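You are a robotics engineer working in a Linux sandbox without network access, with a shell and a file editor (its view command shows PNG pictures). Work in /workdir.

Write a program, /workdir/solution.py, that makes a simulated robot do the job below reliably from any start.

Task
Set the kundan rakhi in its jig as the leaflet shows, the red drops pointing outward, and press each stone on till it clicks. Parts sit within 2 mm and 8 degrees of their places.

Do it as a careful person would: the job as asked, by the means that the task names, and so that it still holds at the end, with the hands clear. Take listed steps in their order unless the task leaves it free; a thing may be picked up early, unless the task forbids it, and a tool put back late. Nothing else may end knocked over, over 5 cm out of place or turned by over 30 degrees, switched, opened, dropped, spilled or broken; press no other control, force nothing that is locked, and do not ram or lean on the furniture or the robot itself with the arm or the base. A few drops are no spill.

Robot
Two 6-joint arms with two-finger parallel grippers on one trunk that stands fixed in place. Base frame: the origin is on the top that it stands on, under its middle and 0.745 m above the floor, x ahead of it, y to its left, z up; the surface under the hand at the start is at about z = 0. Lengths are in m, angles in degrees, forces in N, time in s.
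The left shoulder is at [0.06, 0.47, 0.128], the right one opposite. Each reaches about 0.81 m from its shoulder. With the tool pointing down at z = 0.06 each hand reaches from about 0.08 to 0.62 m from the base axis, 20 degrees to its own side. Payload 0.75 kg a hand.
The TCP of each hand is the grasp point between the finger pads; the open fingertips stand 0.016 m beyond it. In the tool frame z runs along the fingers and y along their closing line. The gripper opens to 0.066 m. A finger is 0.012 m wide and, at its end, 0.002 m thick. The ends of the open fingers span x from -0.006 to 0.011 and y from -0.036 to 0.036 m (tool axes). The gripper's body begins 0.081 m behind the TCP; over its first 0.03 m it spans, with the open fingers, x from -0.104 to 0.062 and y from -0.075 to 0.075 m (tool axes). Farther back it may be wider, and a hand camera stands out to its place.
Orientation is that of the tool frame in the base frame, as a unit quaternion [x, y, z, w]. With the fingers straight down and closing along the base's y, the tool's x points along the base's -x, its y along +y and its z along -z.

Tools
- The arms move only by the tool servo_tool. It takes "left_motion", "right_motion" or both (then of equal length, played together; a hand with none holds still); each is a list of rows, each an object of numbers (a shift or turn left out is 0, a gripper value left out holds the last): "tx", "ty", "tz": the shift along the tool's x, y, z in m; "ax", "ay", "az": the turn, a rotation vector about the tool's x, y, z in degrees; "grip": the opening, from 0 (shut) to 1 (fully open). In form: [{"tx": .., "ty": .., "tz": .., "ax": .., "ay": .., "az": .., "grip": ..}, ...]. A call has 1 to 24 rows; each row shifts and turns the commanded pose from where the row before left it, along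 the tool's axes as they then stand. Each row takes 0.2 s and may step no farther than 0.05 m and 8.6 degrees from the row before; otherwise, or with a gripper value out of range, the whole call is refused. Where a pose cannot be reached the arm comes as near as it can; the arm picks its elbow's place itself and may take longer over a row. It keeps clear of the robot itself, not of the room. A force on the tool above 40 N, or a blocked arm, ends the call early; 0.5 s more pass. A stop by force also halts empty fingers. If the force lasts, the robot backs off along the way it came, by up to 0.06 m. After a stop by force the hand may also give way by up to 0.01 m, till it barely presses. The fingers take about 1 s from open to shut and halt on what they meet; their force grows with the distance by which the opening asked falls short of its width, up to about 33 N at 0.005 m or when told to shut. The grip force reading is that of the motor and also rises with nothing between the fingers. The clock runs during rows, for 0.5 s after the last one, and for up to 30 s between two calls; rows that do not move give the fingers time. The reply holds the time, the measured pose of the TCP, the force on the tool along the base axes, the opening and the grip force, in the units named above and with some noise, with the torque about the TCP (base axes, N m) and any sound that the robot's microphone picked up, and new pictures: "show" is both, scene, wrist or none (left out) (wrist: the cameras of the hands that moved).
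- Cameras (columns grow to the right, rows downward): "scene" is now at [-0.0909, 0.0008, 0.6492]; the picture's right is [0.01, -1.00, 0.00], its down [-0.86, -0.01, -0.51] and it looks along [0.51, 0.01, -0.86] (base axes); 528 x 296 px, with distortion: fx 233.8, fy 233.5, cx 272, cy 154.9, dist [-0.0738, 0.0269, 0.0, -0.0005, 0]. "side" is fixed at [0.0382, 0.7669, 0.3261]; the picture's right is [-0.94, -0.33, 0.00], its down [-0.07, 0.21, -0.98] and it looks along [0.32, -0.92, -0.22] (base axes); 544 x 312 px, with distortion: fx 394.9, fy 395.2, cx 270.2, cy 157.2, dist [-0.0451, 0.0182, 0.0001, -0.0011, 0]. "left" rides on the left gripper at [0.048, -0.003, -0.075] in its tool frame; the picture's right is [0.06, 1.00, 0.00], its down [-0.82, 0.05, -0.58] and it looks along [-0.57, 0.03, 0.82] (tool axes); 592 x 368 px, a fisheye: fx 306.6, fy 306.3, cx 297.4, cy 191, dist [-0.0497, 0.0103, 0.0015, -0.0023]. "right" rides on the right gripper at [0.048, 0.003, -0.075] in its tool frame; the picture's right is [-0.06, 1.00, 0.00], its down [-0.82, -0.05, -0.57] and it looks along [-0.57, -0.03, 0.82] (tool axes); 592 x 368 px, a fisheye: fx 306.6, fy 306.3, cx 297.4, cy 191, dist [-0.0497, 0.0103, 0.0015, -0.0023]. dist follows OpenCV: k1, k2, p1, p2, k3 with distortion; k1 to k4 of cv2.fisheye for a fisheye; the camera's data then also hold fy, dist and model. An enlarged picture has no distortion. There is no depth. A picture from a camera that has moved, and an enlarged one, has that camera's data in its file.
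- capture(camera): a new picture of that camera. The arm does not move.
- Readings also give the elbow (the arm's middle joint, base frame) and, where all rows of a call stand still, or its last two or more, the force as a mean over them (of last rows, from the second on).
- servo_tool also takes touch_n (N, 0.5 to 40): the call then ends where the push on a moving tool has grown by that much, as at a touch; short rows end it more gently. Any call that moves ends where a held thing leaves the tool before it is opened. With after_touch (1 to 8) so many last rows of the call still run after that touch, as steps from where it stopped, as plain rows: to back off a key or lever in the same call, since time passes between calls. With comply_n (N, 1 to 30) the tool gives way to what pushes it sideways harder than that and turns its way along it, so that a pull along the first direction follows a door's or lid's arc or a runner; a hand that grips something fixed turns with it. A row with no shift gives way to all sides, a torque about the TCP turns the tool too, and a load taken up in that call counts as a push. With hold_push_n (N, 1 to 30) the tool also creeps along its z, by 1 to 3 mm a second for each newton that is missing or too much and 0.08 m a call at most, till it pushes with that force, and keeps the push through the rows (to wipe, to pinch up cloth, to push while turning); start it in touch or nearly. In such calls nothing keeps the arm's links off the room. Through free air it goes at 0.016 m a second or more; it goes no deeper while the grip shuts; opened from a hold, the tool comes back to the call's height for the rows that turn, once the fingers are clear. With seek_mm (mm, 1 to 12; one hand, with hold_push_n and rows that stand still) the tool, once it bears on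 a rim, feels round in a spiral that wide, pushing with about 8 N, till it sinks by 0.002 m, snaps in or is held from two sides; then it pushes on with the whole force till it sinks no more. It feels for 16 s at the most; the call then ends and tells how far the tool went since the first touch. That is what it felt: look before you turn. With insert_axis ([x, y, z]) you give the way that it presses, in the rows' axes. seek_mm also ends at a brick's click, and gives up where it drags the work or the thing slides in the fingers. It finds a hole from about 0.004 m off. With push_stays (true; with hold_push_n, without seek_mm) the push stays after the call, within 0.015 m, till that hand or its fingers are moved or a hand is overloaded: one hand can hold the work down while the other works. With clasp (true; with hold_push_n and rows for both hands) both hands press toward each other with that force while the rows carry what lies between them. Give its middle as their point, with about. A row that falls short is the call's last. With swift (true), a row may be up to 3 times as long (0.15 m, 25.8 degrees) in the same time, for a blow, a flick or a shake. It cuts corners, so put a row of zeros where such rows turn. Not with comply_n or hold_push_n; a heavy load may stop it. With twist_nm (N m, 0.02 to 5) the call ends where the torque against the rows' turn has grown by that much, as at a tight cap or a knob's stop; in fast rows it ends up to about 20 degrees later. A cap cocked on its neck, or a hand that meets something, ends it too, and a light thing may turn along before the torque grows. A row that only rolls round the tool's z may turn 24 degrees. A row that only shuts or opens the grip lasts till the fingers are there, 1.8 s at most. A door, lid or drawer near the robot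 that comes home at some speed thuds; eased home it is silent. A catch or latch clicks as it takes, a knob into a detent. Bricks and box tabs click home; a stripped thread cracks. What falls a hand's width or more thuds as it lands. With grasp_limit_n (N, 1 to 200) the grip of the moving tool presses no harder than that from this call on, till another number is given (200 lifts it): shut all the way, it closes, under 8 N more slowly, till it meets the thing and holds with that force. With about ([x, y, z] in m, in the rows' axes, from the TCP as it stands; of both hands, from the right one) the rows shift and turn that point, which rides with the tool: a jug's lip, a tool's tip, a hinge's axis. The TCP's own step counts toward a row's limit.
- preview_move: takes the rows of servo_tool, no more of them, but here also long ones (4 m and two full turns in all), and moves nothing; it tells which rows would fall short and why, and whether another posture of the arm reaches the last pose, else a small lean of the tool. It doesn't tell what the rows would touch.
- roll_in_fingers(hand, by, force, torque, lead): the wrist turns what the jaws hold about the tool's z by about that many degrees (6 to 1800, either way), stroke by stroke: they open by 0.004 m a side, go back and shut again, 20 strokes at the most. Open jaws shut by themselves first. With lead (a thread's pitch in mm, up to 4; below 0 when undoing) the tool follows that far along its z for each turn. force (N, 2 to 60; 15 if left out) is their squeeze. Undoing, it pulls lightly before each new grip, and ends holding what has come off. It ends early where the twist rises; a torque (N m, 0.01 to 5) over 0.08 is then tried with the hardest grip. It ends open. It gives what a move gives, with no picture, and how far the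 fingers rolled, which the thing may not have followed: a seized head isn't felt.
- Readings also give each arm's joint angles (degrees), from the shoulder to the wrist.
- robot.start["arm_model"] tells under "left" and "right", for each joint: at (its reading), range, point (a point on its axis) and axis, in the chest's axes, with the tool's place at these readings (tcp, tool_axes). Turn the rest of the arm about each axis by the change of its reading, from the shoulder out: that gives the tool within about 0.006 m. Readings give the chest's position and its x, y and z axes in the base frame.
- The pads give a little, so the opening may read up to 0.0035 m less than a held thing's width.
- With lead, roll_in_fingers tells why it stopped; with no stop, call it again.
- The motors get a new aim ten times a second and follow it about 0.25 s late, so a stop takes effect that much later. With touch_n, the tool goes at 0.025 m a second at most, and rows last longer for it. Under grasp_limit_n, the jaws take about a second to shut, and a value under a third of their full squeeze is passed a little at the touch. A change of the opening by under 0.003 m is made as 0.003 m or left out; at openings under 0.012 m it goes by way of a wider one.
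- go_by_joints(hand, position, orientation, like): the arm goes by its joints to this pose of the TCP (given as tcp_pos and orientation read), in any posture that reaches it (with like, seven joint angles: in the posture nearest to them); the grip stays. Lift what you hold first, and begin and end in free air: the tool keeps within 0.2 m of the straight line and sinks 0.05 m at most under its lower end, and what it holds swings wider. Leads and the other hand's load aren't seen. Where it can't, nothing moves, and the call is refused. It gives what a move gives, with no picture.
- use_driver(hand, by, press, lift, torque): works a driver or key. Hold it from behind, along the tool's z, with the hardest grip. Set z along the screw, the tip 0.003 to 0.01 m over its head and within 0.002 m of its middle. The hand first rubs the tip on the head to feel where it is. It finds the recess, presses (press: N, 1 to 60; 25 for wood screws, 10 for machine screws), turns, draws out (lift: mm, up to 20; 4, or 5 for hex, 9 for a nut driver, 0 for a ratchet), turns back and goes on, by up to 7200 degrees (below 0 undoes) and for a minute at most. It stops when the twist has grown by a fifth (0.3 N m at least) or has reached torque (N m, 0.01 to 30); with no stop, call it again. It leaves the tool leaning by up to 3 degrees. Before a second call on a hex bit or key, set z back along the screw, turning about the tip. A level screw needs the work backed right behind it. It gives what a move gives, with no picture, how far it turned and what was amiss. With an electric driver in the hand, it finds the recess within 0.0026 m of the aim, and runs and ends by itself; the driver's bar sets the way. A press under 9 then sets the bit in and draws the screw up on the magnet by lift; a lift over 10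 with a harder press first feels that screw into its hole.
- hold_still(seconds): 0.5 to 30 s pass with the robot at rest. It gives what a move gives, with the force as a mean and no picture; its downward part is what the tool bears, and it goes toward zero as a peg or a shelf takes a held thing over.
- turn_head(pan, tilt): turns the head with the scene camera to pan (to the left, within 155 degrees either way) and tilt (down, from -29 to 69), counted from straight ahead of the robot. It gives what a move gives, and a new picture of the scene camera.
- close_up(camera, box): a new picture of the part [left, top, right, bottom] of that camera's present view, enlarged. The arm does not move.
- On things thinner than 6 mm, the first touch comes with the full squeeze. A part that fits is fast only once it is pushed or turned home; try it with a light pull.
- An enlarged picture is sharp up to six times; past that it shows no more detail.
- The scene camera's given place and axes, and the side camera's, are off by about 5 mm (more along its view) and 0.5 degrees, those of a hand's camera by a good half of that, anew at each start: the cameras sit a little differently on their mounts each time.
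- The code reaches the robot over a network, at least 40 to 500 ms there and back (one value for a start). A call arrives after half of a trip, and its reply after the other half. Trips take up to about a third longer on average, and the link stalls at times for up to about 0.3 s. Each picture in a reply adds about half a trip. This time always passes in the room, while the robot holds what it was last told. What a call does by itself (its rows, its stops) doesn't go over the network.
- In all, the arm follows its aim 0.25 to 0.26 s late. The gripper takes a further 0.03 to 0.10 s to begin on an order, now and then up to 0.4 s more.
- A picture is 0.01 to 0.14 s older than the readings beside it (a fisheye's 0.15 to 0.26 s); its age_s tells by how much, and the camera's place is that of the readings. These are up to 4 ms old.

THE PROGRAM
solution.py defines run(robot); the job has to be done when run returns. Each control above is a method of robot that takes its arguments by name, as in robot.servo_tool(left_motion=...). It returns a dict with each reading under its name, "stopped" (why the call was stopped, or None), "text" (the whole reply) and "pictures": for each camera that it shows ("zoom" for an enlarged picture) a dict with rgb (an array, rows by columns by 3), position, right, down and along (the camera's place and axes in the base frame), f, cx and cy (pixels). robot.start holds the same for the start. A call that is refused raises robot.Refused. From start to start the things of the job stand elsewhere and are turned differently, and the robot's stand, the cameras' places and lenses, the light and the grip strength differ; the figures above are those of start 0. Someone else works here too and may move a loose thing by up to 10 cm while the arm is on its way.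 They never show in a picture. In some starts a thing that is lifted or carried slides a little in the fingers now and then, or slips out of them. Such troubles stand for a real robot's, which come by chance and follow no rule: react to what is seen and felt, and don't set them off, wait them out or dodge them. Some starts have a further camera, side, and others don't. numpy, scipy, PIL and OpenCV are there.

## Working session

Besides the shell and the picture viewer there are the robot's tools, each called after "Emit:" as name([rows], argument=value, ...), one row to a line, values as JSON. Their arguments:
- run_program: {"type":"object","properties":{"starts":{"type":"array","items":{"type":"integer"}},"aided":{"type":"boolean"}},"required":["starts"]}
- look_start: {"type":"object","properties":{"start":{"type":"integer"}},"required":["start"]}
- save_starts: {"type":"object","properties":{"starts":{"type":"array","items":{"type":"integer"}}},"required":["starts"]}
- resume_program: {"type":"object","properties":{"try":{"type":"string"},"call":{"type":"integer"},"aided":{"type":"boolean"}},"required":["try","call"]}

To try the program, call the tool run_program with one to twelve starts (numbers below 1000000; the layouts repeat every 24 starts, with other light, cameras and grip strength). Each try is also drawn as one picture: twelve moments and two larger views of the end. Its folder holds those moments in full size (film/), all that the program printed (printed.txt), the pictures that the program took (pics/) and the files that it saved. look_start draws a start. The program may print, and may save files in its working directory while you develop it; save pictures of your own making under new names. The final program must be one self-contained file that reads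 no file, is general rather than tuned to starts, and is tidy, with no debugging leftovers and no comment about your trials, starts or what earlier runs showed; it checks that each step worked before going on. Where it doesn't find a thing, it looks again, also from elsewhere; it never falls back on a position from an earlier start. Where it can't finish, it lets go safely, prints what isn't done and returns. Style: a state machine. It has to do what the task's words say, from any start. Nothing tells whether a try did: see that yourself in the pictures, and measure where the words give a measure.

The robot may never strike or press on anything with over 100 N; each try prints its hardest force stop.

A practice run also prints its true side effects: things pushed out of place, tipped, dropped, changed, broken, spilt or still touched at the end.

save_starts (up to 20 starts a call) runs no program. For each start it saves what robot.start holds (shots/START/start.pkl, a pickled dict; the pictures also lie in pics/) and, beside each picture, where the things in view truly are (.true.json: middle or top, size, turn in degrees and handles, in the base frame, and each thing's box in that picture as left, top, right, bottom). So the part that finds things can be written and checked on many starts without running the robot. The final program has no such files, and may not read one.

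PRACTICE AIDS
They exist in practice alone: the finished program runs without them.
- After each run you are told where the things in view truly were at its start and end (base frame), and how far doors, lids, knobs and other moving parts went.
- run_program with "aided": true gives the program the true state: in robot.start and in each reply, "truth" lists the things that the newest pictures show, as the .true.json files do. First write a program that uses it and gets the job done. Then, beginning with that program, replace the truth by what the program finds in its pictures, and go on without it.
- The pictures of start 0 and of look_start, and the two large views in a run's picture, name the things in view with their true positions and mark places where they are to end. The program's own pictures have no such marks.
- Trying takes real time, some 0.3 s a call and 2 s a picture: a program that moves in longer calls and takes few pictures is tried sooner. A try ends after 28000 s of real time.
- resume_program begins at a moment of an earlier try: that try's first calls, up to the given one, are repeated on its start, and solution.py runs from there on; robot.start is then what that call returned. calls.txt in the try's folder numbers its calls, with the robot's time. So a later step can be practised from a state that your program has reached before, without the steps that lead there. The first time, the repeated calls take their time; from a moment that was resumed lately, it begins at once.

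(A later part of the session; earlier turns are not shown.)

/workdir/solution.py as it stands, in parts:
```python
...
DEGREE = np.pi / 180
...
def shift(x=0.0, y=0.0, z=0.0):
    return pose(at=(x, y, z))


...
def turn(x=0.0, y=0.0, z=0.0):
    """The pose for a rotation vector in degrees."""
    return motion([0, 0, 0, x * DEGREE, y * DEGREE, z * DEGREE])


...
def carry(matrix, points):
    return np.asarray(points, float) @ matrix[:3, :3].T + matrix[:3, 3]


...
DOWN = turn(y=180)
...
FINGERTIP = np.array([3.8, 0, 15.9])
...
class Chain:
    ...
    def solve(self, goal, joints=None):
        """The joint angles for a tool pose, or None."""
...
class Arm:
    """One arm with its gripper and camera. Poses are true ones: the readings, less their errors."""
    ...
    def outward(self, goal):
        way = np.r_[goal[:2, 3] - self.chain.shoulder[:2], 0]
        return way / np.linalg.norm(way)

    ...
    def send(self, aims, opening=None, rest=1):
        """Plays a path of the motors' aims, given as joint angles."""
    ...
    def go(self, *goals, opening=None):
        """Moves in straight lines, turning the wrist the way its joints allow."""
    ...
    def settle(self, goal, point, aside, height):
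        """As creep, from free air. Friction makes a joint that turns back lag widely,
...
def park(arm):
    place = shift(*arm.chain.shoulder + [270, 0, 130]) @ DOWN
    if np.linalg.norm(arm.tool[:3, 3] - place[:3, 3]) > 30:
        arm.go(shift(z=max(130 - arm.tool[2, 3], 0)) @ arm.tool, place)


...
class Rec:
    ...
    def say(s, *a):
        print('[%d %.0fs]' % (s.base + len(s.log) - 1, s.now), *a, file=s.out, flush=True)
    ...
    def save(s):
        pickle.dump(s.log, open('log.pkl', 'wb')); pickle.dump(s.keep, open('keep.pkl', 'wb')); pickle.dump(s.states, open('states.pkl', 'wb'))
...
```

View /workdir/pics/v3.png

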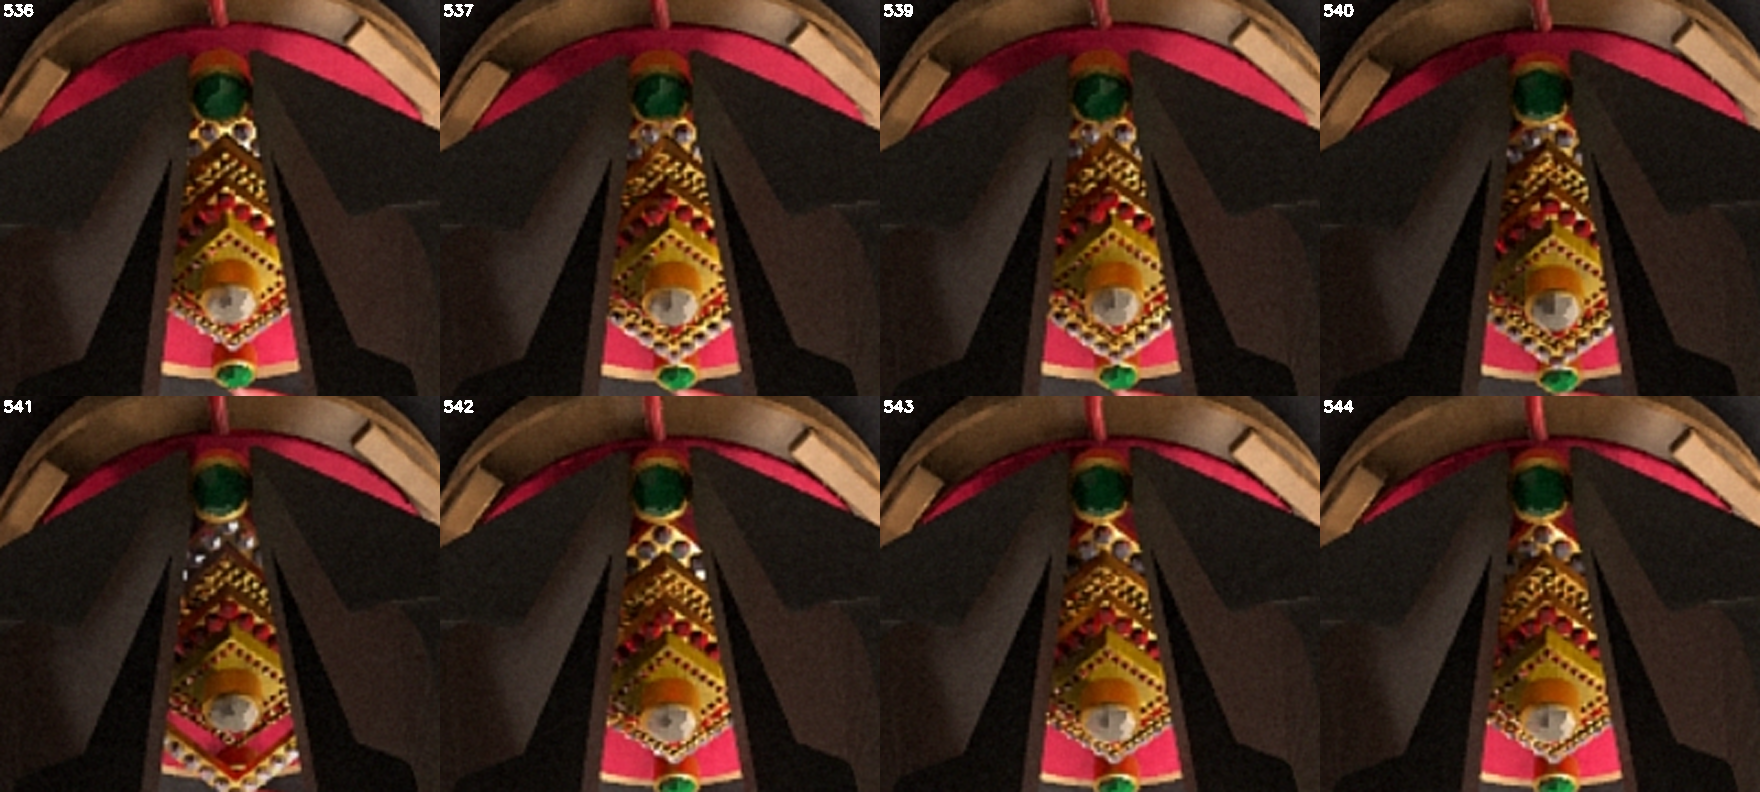

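View /workdir/runs/025_start1/pics/535_zoom.png

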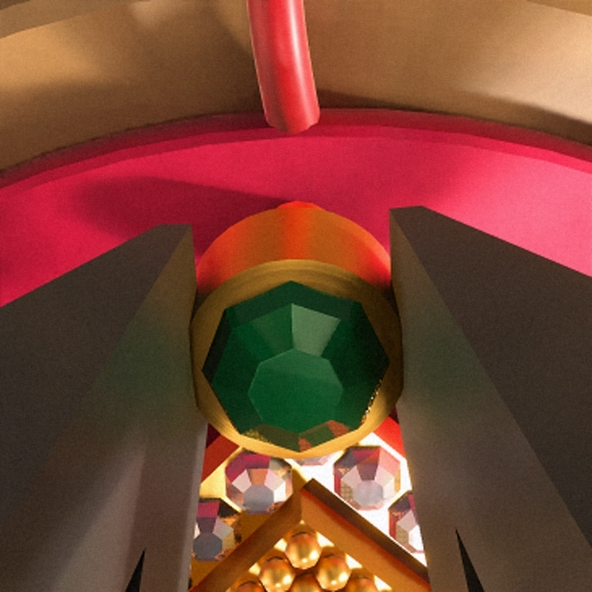

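```bash
cd /workdir && cat build.sh && mkdir -p old/src_024 && cp src/*.py old/src_024/ && cat > exp1.py <<'EOF'

def run(robot):
    robot = Rec(robot)
    try:
        for side in ("right", "left"):
            arm = Arm(robot, side)
            other = Arm(robot, "left" if side == "right" else "right")
            if side == "right": park(other)
            sgn = 1 if side == "right" else -1
            for r, a in ((330, 40), (420, 55), (500, 62), (550, 65)):
                at = arm.chain.shoulder + [r*np.cos(a*DEGREE), sgn*r*np.sin(a*DEGREE), 0]
                goal = shift(at[0], at[1], 75) @ turn(z=sgn*a) @ DOWN @ shift(*-FINGERTIP)
                arm.go(shift(z=20) @ goal)
                u = arm.outward(goal); M = np.array([u, np.cross([0,0,1],u), [0,0,1]])
                for rep in range(3):
                    try: arm.settle(goal, FINGERTIP, aside=0.6, height=1.0)
                    except Setback as e: robot.say('setback', e)
                    aim = arm.chain.solve(arm.aim, arm.joints)
                    q0 = arm.joints.copy(); p0 = carry(arm.tool, FINGERTIP)
                    robot.say('CASE', side, r, rep, 'lead', np.degrees(aim-q0), 'sag', np.degrees(arm.sag))
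                    if rep != 1:
                        sh = aim[1]
                        aim = q0 + arm.sag; aim[1] = sh
                        arm.send([aim], rest=0)
                        robot.say('   relaxed', M @ (carry(arm.tool, FINGERTIP) - p0), np.degrees(arm.joints-q0))
                    for k in range(14):
                        aim[1] += 0.15*DEGREE
                        arm.send([aim], rest=0)
                        d = M @ (carry(arm.tool, FINGERTIP) - p0)
                        robot.say('   step', k, d, np.degrees(arm.joints-q0), 'lead', round(np.degrees(aim[1]-arm.joints[1]),2), arm.push)
                        if d[2] < -6: break
            park(arm)
    finally: robot.save()
EOF
sh build.sh && cat exp1.py >> solution.py
```

```text
cd /workdir
if [ "$1" = final ]; then cat src/[a-z]_*.py | grep -v '#D$' > solution.py; else cat src/[a-z]_*.py rec.py > solution.py; fi
python3 -m py_compile solution.py && wc -l solution.py
1404 solution.py
```

Emit:
run_program(starts=[0])

```text
start 0: the program crashed; ended at 303 s after 236 calls; force stops 1, the hardest at 76 N; side effects: gift tee is still touched; picture: runs/026_start0/film.png
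truly, at the start (base frame, m): crystal border middle [0.385, 0.195, 0.023], turned -90.0 degrees; ball chain border middle [0.303, 0.27, 0.023], turned -90.0 degrees; ruby border middle [0.385, 0.27, 0.023], turned -90.0 degrees; centre tile middle [0.315, 0.197, 0.022], turned -90.0 degrees; drop stone middle [0.408, -0.045, 0.024], turned 0.0 degrees; drop stone middle [0.408, -0.125, 0.024], turned 0.0 degrees; drop stone middle [0.364, -0.085, 0.024], turned 0.0 degrees; drop stone middle [0.32, -0.165, 0.024], turned 0.0 degrees; round stone middle [0.405, -0.085, 0.024], turned -90.0 degrees; round stone middle [0.361, -0.165, 0.024], turned -90.0 degrees; round stone middle [0.317, -0.045, 0.024], turned -90.0 degrees; round stone middle [0.317, -0.125, 0.024], turned -90.0 degrees; round stone middle [0.361, -0.125, 0.024], turned -90.0 degrees; rakhi backing middle [0.298, 0.065, 0.034], turned -90.0 degrees; rakhi tie middle [0.255, 0.169, 0.014]; rakhi board middle [0.323, 0.065, 0.014], turned -90.0 degrees
truly, at the end (base frame, m): crystal border middle [0.385, 0.195, 0.023], turned -90.0 degrees; ball chain border middle [0.303, 0.27, 0.023], turned -90.0 degrees; ruby border middle [0.385, 0.27, 0.023], turned -90.0 degrees; centre tile middle [0.315, 0.197, 0.022], turned -90.0 degrees; drop stone middle [0.408, -0.045, 0.024], turned 0.0 degrees; drop stone middle [0.408, -0.125, 0.024], turned 0.0 degrees; drop stone middle [0.364, -0.085, 0.024], turned 0.0 degrees; drop stone middle [0.32, -0.165, 0.024], turned 0.0 degrees; round stone middle [0.405, -0.085, 0.024], turned -90.0 degrees; round stone middle [0.361, -0.165, 0.024], turned -90.0 degrees; round stone middle [0.317, -0.045, 0.024], turned -90.0 degrees; round stone middle [0.317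, -0.125, 0.024], turned -90.0 degrees; round stone middle [0.361, -0.125, 0.024], turned -90.0 degrees; orange t-shirt middle [0.322, 0.537, 0.026], its own corners (two of the hem, then the upper outer ends) [[0.239, 0.528, 0.001], [0.309, 0.53, 0.001], [0.352, 0.432, 0.001], [0.267, 0.597, 0.001]], the middle of its top edge [0.412, 0.508, 0.006], 19% lying open; rakhi tie middle [0.255, 0.169, 0.014]; rakhi board middle [0.323, 0.065, 0.014], turned -90.0 degrees
Traceback (most recent call last):
  File "solution.py", line 1428, in run
    arm.send([aim], rest=0)
    ~~~~~~~~^^^^^^^^^^^^^^^
  File "solution.py", line 633, in send
    self.play(rows[first:first + 24])
    ~~~~~~~~~^^^^^^^^^^^^^^^^^^^^^^^^
  File "solution.py", line 620, in play
    raise Setback(reply["stopped"])
<run_path>.Setback: stopped in row 7 (left hand): the force on the tool passed its limit at 76 N (the readings are from after the stop); the commanded pose is now the measured one
```

```bash
cd /workdir && cut -c1-170 runs/026_start0/notes.txt | head -190
```

```text
[5 11s]   settled 1 [-0.96  1.34 -2.4 ] [-0.1   0.39  0.51] 371
[5 11s] CASE right 330 0 lead [-0.09  0.75  0.12 -0.34  0.01 -0.12] sag [ 0.07  0.02 -0.38  0.    0.23  0.03]
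[6 12s]    relaxed [-1.32  0.78 -1.27] [ 0.03  0.17  0.07  0.17  0.19 -0.15]
[7 13s]    step 0 [-1.54  0.83 -1.27] [ 0.04  0.13  0.12  0.17  0.18 -0.14] lead 0.77 1.1
[8 14s]    step 1 [-1.26  0.86 -1.67] [ 0.05  0.21  0.1   0.17  0.12 -0.14] lead 0.83 1.8
[9 15s]    step 2 [-1.38  0.8  -2.96] [-0.01  0.45  0.09  0.26  0.11 -0.24] lead 0.75 1.1
[10 16s]    step 3 [-1.59  0.79 -3.94] [ 0.    0.67  0.03  0.23  0.21 -0.1 ] lead 0.68 0.7
[11 17s]    step 4 [-1.53  0.87 -4.24] [ 0.02  0.7   0.05  0.23  0.15 -0.09] lead 0.79 1.9
[12 18s]    step 5 [-1.44  1.17 -5.43] [ 0.04  0.9   0.06  0.27  0.05 -0.09] lead 0.75 2.2
[13 19s]    step 6 [-1.44  1.17 -5.43] [ 0.04  0.9   0.06  0.27  0.05 -0.09] lead 0.9 2.2
[14 20s]    step 7 [-1.05  1.12 -5.54] [ 0.06  0.9   0.08  0.23 -0.08 -0.05] lead 1.05 2.9
[15 21s]    step 8 [-2.21  0.76 -9.08] [-0.02  1.5   0.1   0.25  0.02 -0.14] lead 0.59 -1.1
[18 25s]   settled 1 [-0.16 -0.42 -1.29] [0.12 0.47 0.51] 371
[18 25s] CASE right 330 1 lead [ 0.05  0.69  0.05 -0.33  0.14  0.35] sag [ 0.2  -0.06 -0.45  0.    0.29  0.33]
[19 26s]    step 0 [-0.7  -0.06 -1.  ] [-0.01 -0.03  0.26  0.   -0.22 -0.01] lead 0.88 3.9
[20 28s]    step 1 [-1.49 -0.06 -3.37] [ 0.03  0.38  0.26 -0.07 -0.13  0.06] lead 0.62 1.3
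[21 29s]    step 2 [-1.49 -0.06 -3.37] [ 0.03  0.38  0.26 -0.07 -0.13  0.06] lead 0.77 1.9
[22 30s]    step 3 [-1.49 -0.06 -3.67] [ 0.03  0.4   0.29 -0.07 -0.19  0.06] lead 0.89 3.5
[23 31s]    step 4 [-1.93  0.01 -5.24] [-0.04  0.68  0.29  0.06 -0.14 -0.07] lead 0.76 1.2
[24 32s]    step 5 [-1.93  0.01 -5.34] [-0.04  0.69  0.3   0.06 -0.16 -0.07] lead 0.9 1.5
[25 33s]    step 6 [-1.96  0.02 -5.53] [-0.06  0.77  0.24  0.11 -0.07 -0.11] lead 0.97 3.4
[26 34s]    step 7 [-2.49 -0.01 -7.91] [-0.07  1.14  0.3   0.11 -0.14 -0.13] lead 0.76 1.9
[29 38s]   settled 1 [-0.54  0.5  -0.2 ] [-0.36  0.19  0.  ] 371
[29 38s] CASE right 330 2 lead [-0.02  0.74 -0.16 -0.29  0.33  0.28] sag [ 0.23 -0.07 -0.46  0.    0.3   0.42]
[30 39s]    relaxed [-0.26  0.55 -1.08] [ 0.11  0.22 -0.03 -0.03  0.07  0.23]
[31 40s]    step 0 [-0.34  0.95 -1.57] [ 0.22  0.34 -0.09 -0.11  0.14  0.38] lead 0.54 1.5
[32 41s]    step 1 [-0.34  0.95 -1.57] [ 0.22  0.34 -0.09 -0.11  0.14  0.38] lead 0.69 1.1
[33 42s]    step 2 [ 0.16  1.27 -2.28] [ 0.14  0.44 -0.06  0.13 -0.06  0.19] lead 0.75 1.6
[34 43s]    step 3 [ 0.08  1.61 -2.67] [ 0.08  0.58 -0.14  0.34  0.06  0.14] lead 0.76 2.4
[35 44s]    step 4 [ 0.24  1.75 -3.17] [ 0.13  0.58 -0.04  0.3  -0.15  0.2 ] lead 0.91 2.5
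[36 45s]    step 5 [-0.24  1.63 -5.64] [ 0.14  1.05 -0.09  0.23 -0.06  0.25] lead 0.59 0.5
[37 46s]    step 6 [-0.18  1.71 -5.64] [ 0.16  1.06 -0.1   0.23 -0.06  0.26] lead 0.72 3.5
[38 47s]    step 7 [ 0.18  1.67 -6.14] [ 0.15  1.17 -0.13  0.24 -0.14  0.25] lead 0.77 2.6
[43 54s]   settled 1 [-0.16  0.61 -0.11] [ 0.29 -0.25  0.59] 454
[43 54s] CASE right 420 0 lead [-0.28  0.78  0.02  0.18  0.2  -0.16] sag [-0.09 -0.22 -0.48 -0.03  0.5   0.07]
[44 56s]    relaxed [-0.62 -0.11 -1.08] [-0.04  0.2  -0.08  0.06  0.24 -0.07]
[45 56s]    step 0 [-0.62 -0.11 -1.08] [-0.04  0.2  -0.08  0.06  0.24 -0.07] lead 0.73 1.1
[46 58s]    step 1 [-0.37 -0.09 -1.18] [-0.01  0.19 -0.03  0.01  0.11 -0.02] lead 0.9 1.9
[47 59s]    step 2 [-2.07 -0.21 -4.73] [-0.12  0.68 -0.04  0.18  0.44 -0.18] lead 0.56 -1.0
[48 60s]    step 3 [-2.22 -0.22 -4.92] [-0.07  0.7  -0.03  0.08  0.46 -0.09] lead 0.68 -0.2
[49 61s]    step 4 [-2.22 -0.22 -5.22] [-0.07  0.72 -0.    0.08  0.41 -0.09] lead 0.81 0.4
[50 62s]    step 5 [-1.54 -0.09 -6.03] [-0.1   0.86 -0.05  0.18  0.26 -0.17] lead 0.82 0.8
[54 67s]   settled 1 [ 0.49 -1.05 -1.  ] [-0.11 -0.24  0.02] 454
[54 67s] CASE right 420 1 lead [-0.15  0.62  0.09  0.07 -0.08 -0.06] sag [-0.04 -0.22 -0.61 -0.03  0.59  0.05]
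[55 68s]    step 0 [ 0.48 -0.31 -0.41] [-0.01  0.04  0.01 -0.06 -0.16  0.01] lead 0.73 4.0
[56 69s]    step 1 [ 0.62 -0.33 -1.41] [-0.02  0.14  0.08 -0.06 -0.32  0.  ] lead 0.79 3.0
[57 70s]    step 2 [ 0.27 -0.49 -3.68] [-0.07  0.47  0.04  0.   -0.26 -0.07] lead 0.6 2.1
[58 71s]    step 3 [-0.13 -0.51 -4.97] [-0.05  0.59  0.13 -0.05 -0.31 -0.03] lead 0.63 3.7
[59 72s]    step 4 [ 0.01 -0.54 -5.27] [-0.05  0.64  0.12 -0.05 -0.34 -0.03] lead 0.74 2.7
[60 73s]    step 5 [-0.88 -0.54 -8.13] [-0.08  1.09  0.02  0.02 -0.09 -0.09] lead 0.43 0.5
[64 78s]   settled 1 [-0.92 -0.69  0.81] [ 0.23 -0.18  0.3 ] 454
[64 78s] CASE right 420 2 lead [-0.21  0.79 -0.02  0.07  0.09 -0.18] sag [-0.11 -0.22 -0.61 -0.03  0.4  -0.1 ]
[65 79s]    relaxed [-0.39 -0.12 -0.78] [ 0.03  0.19 -0.12 -0.1   0.24  0.07]
[66 80s]    step 0 [-0.25 -0.14 -0.78] [ 0.03  0.22 -0.16 -0.1   0.26  0.07] lead 0.72 1.6
[67 81s]    step 1 [-0.27 -0.28 -1.28] [ 0.01  0.25 -0.1  -0.1   0.17  0.05] lead 0.84 2.9
[68 82s]    step 2 [-0.59 -0.61 -2.47] [-0.01  0.37 -0.05 -0.16  0.14  0.05] lead 0.87 1.9
[69 84s]    step 3 [-0.68 -0.36 -4.25] [-0.03  0.62 -0.05 -0.04  0.1  -0.11] lead 0.77 1.6
[70 84s]    step 4 [-0.76 -0.54 -5.74] [ 0.02  0.85 -0.09 -0.2   0.12 -0.  ] lead 0.69 1.2
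[71 86s]    step 5 [-0.62 -0.57 -5.84] [ 0.02  0.88 -0.12 -0.2   0.12 -0.01] lead 0.81 2.4
[72 87s]    step 6 [-1.68 -0.2  -8.81] [-0.04  1.17  0.05  0.02  0.06 -0.14] lead 0.67 -0.2
[78 95s]   settled 1 [ 2.93 -1.64 -0.4 ] [ 0.34 -0.42  0.49] 529
[78 95s] CASE right 500 0 lead [ 0.2  -0.82 -0.21  0.18  0.27  0.2 ] sag [-0.09 -0.13 -0.61 -0.03  0.41 -0.05]
[79 96s]    relaxed [-0.65  0.04  0.42] [-0.    0.05 -0.16  0.02  0.37 -0.01]
[80 97s]    step 0 [-0.15 -0.69  0.61] [ 0.01  0.04 -0.18 -0.2   0.26 -0.11] lead -0.71 -1.5
[81 98s]    step 1 [ 0.57 -1.11  0.7 ] [-0.06  0.06 -0.24 -0.16  0.14 -0.18] lead -0.59 -2.4
[82 99s]    step 2 [ 0.16 -1.24  0.7 ] [-0.03  0.02 -0.17 -0.26  0.17 -0.14] lead -0.39 -0.7
[83 100s]    step 3 [ 0.32 -1.3   0.7 ] [-0.01 -0.03 -0.09 -0.32  0.04 -0.11] lead -0.2 -0.6
[84 101s]    step 4 [ 0.35 -0.89  0.7 ] [-0.03  0.01 -0.16 -0.16  0.11 -0.  ] lead -0.09 -3.0
[85 102s]    step 5 [ 0.35 -0.89  0.7 ] [-0.03  0.01 -0.16 -0.16  0.11 -0.  ] lead 0.06 -0.3
[86 103s]    step 6 [-0.68 -0.84  0.62] [ 0.01  0.05 -0.2  -0.24  0.43  0.05] lead 0.18 -0.4
[87 104s]    step 7 [-0.68 -0.84  0.62] [ 0.01  0.05 -0.2  -0.24  0.43  0.05] lead 0.33 0.7
[88 106s]    step 8 [-0.43 -0.78  0.61] [-0.07  0.01 -0.13 -0.04  0.28 -0.07] lead 0.52 -0.4
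[89 107s]    step 9 [-0.43 -0.78  0.61] [-0.07  0.01 -0.13 -0.04  0.28 -0.07] lead 0.67 1.0
[90 108s]    step 10 [-0.41 -0.93 -0.68] [-0.    0.17 -0.15 -0.24  0.26 -0.11] lead 0.66 0.0
[91 109s]    step 11 [-0.66 -1.15 -2.27] [-0.05  0.26 -0.   -0.18  0.11 -0.17] lead 0.71 -0.3
[92 110s]    step 12 [-0.66 -1.02 -3.16] [-0.02  0.43 -0.11 -0.22  0.21 -0.14] lead 0.69 1.1
[93 111s]    step 13 [-0.81 -1.39 -5.74] [-0.06  0.85 -0.33 -0.24  0.42 -0.16] lead 0.42 -1.6
[96 115s]   settled 1 [ 1.2  -0.61  1.41] [ 0.39 -0.    0.51] 529
[96 115s] CASE right 500 1 lead [-0.15 -1.19  0.37  0.11 -0.29 -0.08] sag [-0.03 -0.13 -0.32 -0.03  0.06 -0.  ]
[97 116s]    step 0 [-0.15 -0.21 -1.  ] [ 0.02  0.06  0.09 -0.1  -0.09  0.04] lead -1.1 0.2
[98 117s]    step 1 [-0.49  0.08 -2.8 ] [ 0.01  0.02  0.52 -0.   -0.53  0.01] lead -0.91 0.3
[99 118s]    step 2 [-0.86 -0.14 -3.8 ] [ 0.03  0.03  0.69 -0.1  -0.66  0.05] lead -0.77 -0.4
[100 119s]    step 3 [-1.78 -0.24 -3.78] [ 0.01  0.04  0.67 -0.08 -0.4   0.02] lead -0.63 -3.5
[101 120s]    step 4 [-1.78 -0.24 -3.78] [ 0.01  0.04  0.67 -0.08 -0.4   0.02] lead -0.48 -0.8
[102 121s]    step 5 [-0.99 -0.32 -4.2 ] [ 0.01  0.02  0.78 -0.1  -0.74  0.03] lead -0.31 1.3
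[103 122s]    step 6 [-2.65 -0.44 -3.96] [-0.02  0.07  0.66 -0.06 -0.16 -0.01] lead -0.21 -3.1
[104 123s]    step 7 [-2.74 -0.48 -3.96] [-0.03  0.05  0.7  -0.06 -0.18 -0.02] lead -0.04 0.5
[105 124s]    step 8 [-1.85 -0.36 -3.97] [-0.03  0.11  0.59 -0.02 -0.29 -0.03] lead 0.04 1.3
[106 125s]    step 9 [-1.6  -0.37 -3.98] [-0.01  0.09  0.63 -0.08 -0.4   0.01] lead 0.22 -0.6
[107 126s]    step 10 [-1.6  -0.37 -3.98] [-0.01  0.09  0.63 -0.08 -0.4   0.01] lead 0.37 -0.6
[108 127s]    step 11 [-1.29 -0.44 -3.99] [-0.03  0.03  0.73 -0.04 -0.6  -0.02] lead 0.58 2.2
[109 128s]    step 12 [-2.63 -0.39 -6.64] [-0.03  0.41  0.62 -0.04 -0.2  -0.12] lead 0.35 -1.4
[112 132s]   settled 1 [ 1.67 -0.43 -0.01] [0.36 0.17 0.49] 529
[112 132s] CASE right 500 2 lead [-0.08 -1.03  0.07  0.19  0.15  0.06] sag [ 0.03 -0.13 -0.35 -0.03  0.15  0.1 ]
[113 134s]    relaxed [ 0.02 -0.97  0.  ] [-0.    0.02 -0.03 -0.26  0.03  0.05]
[114 134s]    step 0 [-0.02 -1.1   0.  ] [-0.02  0.01 -0.02 -0.26  0.03  0.04] lead -0.89 -1.5
[115 136s]    step 1 [-0.02 -1.1   0.  ] [-0.02  0.01 -0.02 -0.26  0.03  0.04] lead -0.74 -2.9
[116 137s]    step 2 [ 0.31 -1.06 -0.  ] [ 0.01  0.   -0.01 -0.32 -0.08  0.08] lead -0.58 0.0
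[117 138s]    step 3 [ 0.91 -0.84 -0.31] [-0.    0.1  -0.11 -0.22 -0.13  0.04] lead -0.53 -1.2
[118 139s]    step 4 [-0.13 -0.48 -0.4 ] [ 0.06  0.01  0.07 -0.26 -0.05  0.11] lead -0.29 -1.1
[119 140s]    step 5 [ 0.25 -0.49 -0.4 ] [ 0.01  0.04  0.01 -0.16 -0.09  0.04] lead -0.17 0.5
[120 141s]    step 6 [-0.88 -0.67  0.52] [-0.04  0.04 -0.17 -0.08  0.44 -0.03] lead -0.02 -2.9
[121 142s]    step 7 [-0.88 -0.67  0.62] [-0.04  0.04 -0.19 -0.08  0.46 -0.03] lead 0.13 -1.5
[122 143s]    step 8 [ 0.53 -0.54  0.69] [-0.04  0.   -0.14 -0.06  0.04 -0.02] lead 0.32 2.5
[123 144s]    step 9 [ 0.92 -0.59  0.69] [-0.02  0.01 -0.15 -0.12 -0.05  0.01] lead 0.46 2.6
[124 145s]    step 10 [ 0.95 -0.93  0.59] [-0.01  0.07 -0.23 -0.22  0.03  0.13] lead 0.55 1.1
[125 146s]    step 11 [ 0.95 -0.93  0.59] [-0.01  0.07 -0.23 -0.22  0.03  0.13] lead 0.7 3.1
[126 147s]    step 12 [ 0.49 -0.77 -1.6 ] [-0.05  0.23 -0.07 -0.1  -0.09  0.07] lead 0.7 0.4
[127 148s]    step 13 [ 0.49 -0.77 -1.6 ] [-0.05  0.23 -0.07 -0.1  -0.09  0.07] lead 0.85 2.7
[138 162s]   settled 1.3 [ 1.47 -1.05 -0.39] [ 0.38 -0.06  1.11] 577
[138 162s] CASE right 550 0 lead [-0.19 -1.42  0.58  0.16 -0.43 -0.06] sag [-0.15 -0.59  0.15 -0.03 -0.28  0.1 ]
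[139 164s]    relaxed [ 0.33 -0.42  0.79] [-0.02 -0.02 -0.12 -0.06  0.04  0.14]
[140 164s]    step 0 [ 0.11 -0.57  1.68] [ 0.01 -0.33  0.29 -0.19 -0.24  0.27] lead -0.94 0.7
[141 166s]    step 1 [ 0.76 -0.74  0.87] [ 0.02 -0.23  0.26 -0.25 -0.41  0.28] lead -0.89 1.9
[142 167s]    step 2 [ 0.18 -0.78 -0.91] [ 0.03 -0.21  0.57 -0.28 -0.58  0.29] lead -0.75 0.1
[143 168s]    step 3 [-1.03 -0.99  0.01] [ 0.03 -0.23  0.42 -0.35 -0.1   0.3 ] lead -0.59 -4.1
[144 169s]    step 4 [-0.99 -1.08  0.11] [ 0.02 -0.21  0.38 -0.35 -0.07  0.29] lead -0.45 -1.1
[145 170s]    step 5 [-0.39 -1.02  0.09] [-0.02 -0.29  0.51 -0.22 -0.36  0.24] lead -0.23 -1.7
[146 171s]    step 6 [-0.86 -1.25  1.  ] [-0.01 -0.37  0.5  -0.32 -0.19  0.25] lead 0.0 -2.0
[147 172s]    step 7 [ 0.26 -1.19  0.59] [-0.01 -0.2   0.25 -0.28 -0.28  0.25] lead -0.02 2.3
[148 173s]    step 8 [ 0.26 -1.19  0.59] [-0.01 -0.2   0.25 -0.28 -0.28  0.25] lead 0.13 -0.1
[149 174s]    step 9 [ 0.26 -1.19  0.59] [-0.01 -0.2   0.25 -0.28 -0.28  0.25] lead 0.28 1.6
[150 175s]    step 10 [ 0.08 -1.05 -2.21] [-0.   -0.23  0.85 -0.28 -0.84  0.27] lead 0.46 2.4
[151 176s]    step 11 [-0.77 -1.03 -2.47] [-0.01  0.31 -0.09 -0.26  0.22  0.16] lead 0.07 0.8
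[152 177s]    step 12 [ 0.52 -1.   -2.69] [-0.03  0.34 -0.12 -0.19 -0.1   0.13] lead 0.19 2.4
[153 178s]    step 13 [ 0.61 -0.96 -3.89] [-0.02  0.38  0.04 -0.19 -0.3   0.14] lead 0.3 3.5
[170 199s]   settled 1.6 [ 1.82 -0.87 -0.61] [ 0.7  -0.09  1.49] 577
[170 199s] CASE right 550 1 lead [-0.13 -1.38  0.37  0.18 -0.29 -0.26] sag [-0.15 -0.68  0.03 -0.03 -0.15  0.1 ]
[171 200s]    step 0 [-0.  0.  0.] [ 0. -0.  0. -0. -0.  0.] lead -1.23 2.2
[172 201s]    step 1 [ 0.25 -0.02 -0.11] [ 0.02 -0.04  0.09 -0.06 -0.15  0.02] lead -1.04 0.8
[173 202s]    step 2 [-0.31 -0.04 -2.5 ] [-0.   -0.08  0.62 -0.   -0.54 -0.  ] lead -0.85 1.6
[174 203s]    step 3 [-0.71 -0.41 -3.29] [-0.07 -0.08  0.78  0.06 -0.6  -0.07] lead -0.7 -2.1
[175 204s]    step 4 [-1.79 -0.67 -3.37] [-0.07 -0.04  0.73 -0.01 -0.27 -0.06] lead -0.58 0.1
[176 205s]    step 5 [-1.06 -0.72 -3.49] [-0.02 -0.04  0.75 -0.13 -0.48 -0.02] lead -0.43 1.6
[177 206s]    step 6 [-1.81 -0.71 -3.47] [-0.03  0.03  0.62 -0.1  -0.17 -0.12] lead -0.35 -2.9
[178 207s]    step 7 [-1.83 -0.69 -3.46] [-0.05  0.13  0.42 -0.04  0.01 -0.15] lead -0.31 -0.5
[179 208s]    step 8 [-1.02 -0.6  -3.39] [-0.01 -0.03  0.7  -0.13 -0.45 -0.1 ] lead 0.0 2.1
[180 209s]    step 9 [-1.76 -0.57 -3.27] [-0.02  0.04  0.56 -0.1  -0.12 -0.11] lead 0.08 -2.7
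[181 210s]    step 10 [-1.76 -0.57 -3.17] [-0.02  0.04  0.54 -0.1  -0.1  -0.11] lead 0.24 -0.5
[182 212s]    step 11 [-1.69 -0.51 -3.56] [-0.04  0.18  0.36 -0.04  0.03 -0.13] lead 0.24 -3.0
[183 213s]    step 12 [-0.96 -0.76 -3.78] [-0.05  0.11  0.52 -0.07 -0.32 -0.14] lead 0.46 2.3
[184 214s]    step 13 [-0.96 -0.76 -3.78] [-0.05  0.11  0.52 -0.07 -0.32 -0.14] lead 0.61 1.8
[197 229s]   settled 1.3 [ 2.82 -1.37 -0.21] [ 0.1  -0.19  0.39] 577
[197 229s] CASE right 550 2 lead [ 0.22 -1.24  0.1   0.18 -0.09  0.09] sag [-0.15 -0.64  0.06 -0.03 -0.15  0.1 ]
[198 230s]    relaxed [-0.24 -0.66 -0.2 ] [-0.07 -0.08  0.18  0.   -0.1  -0.07]
[199 231s]    step 0 [-0.3  -1.01  2.3 ] [-0.11 -0.11 -0.23  0.    0.34  0.05] lead -0.97 -3.0
[200 232s]    step 1 [-0.21 -0.97  2.6 ] [-0.1  -0.09 -0.34  0.    0.42  0.06] lead -0.85 -1.2
[201 233s]    step 2 [ 0.94 -0.92  1.88] [-0.09 -0.02 -0.32 -0.03  0.09  0.07] lead -0.76 1.7
[202 234s]    step 3 [ 0.54 -1.36  0.69] [-0.06  0.01 -0.15 -0.22  0.01  0.11] lead -0.64 1.6
[203 235s]    step 4 [ 0.71 -1.4   0.68] [-0.07 -0.13  0.1  -0.19 -0.26  0.09] lead -0.36 1.8
[204 236s]    step 5 [ 0.66 -1.27  0.68] [-0.12 -0.1   0.05 -0.03 -0.21  0.04] lead -0.24 -1.7
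[205 238s]    step 6 [ 0.21 -1.35  2.99] [-0.12 -0.07 -0.44 -0.06  0.42  0.04] lead -0.12 -1.4
[206 238s]    step 7 [ 0.46 -1.38  2.99] [-0.1  -0.11 -0.37 -0.12  0.29  0.06] lead 0.07 1.4
[207 240s]    step 8 [ 1.49 -1.35  3.18] [-0.11  0.03 -0.67 -0.09  0.29  0.05] lead 0.08 2.1
[208 241s]    step 9 [ 1.37 -1.87  2.38] [-0.12  0.07 -0.59 -0.19  0.23  0.04] lead 0.19 -0.7
[209 242s]    step 10 [ 0.19 -1.7  -0.09] [-0.1   0.21 -0.37 -0.19  0.28  0.06] lead 0.2 -1.5
[210 243s]    step 11 [-0.03 -1.57 -0.68] [-0.08  0.34 -0.49 -0.23  0.44  0.09] lead 0.22 -0.2
[211 244s]    step 12 [ 0.46 -1.58 -0.69] [-0.09  0.31 -0.43 -0.19  0.25  0.07] lead 0.41 2.5
[212 245s]    step 13 [-0.15 -1.82 -3.57] [-0.13  0.45 -0.13 -0.17  0.07  0.04] lead 0.42 -0.6
[235 300s] setback the hand does not get to its place
[235 300s] CASE left 330 0 lead [ 29.67  55.66 -78.44  -0.21  25.05  29.25] sag [ 2.  2. -2.  0. -2.  2.]
```

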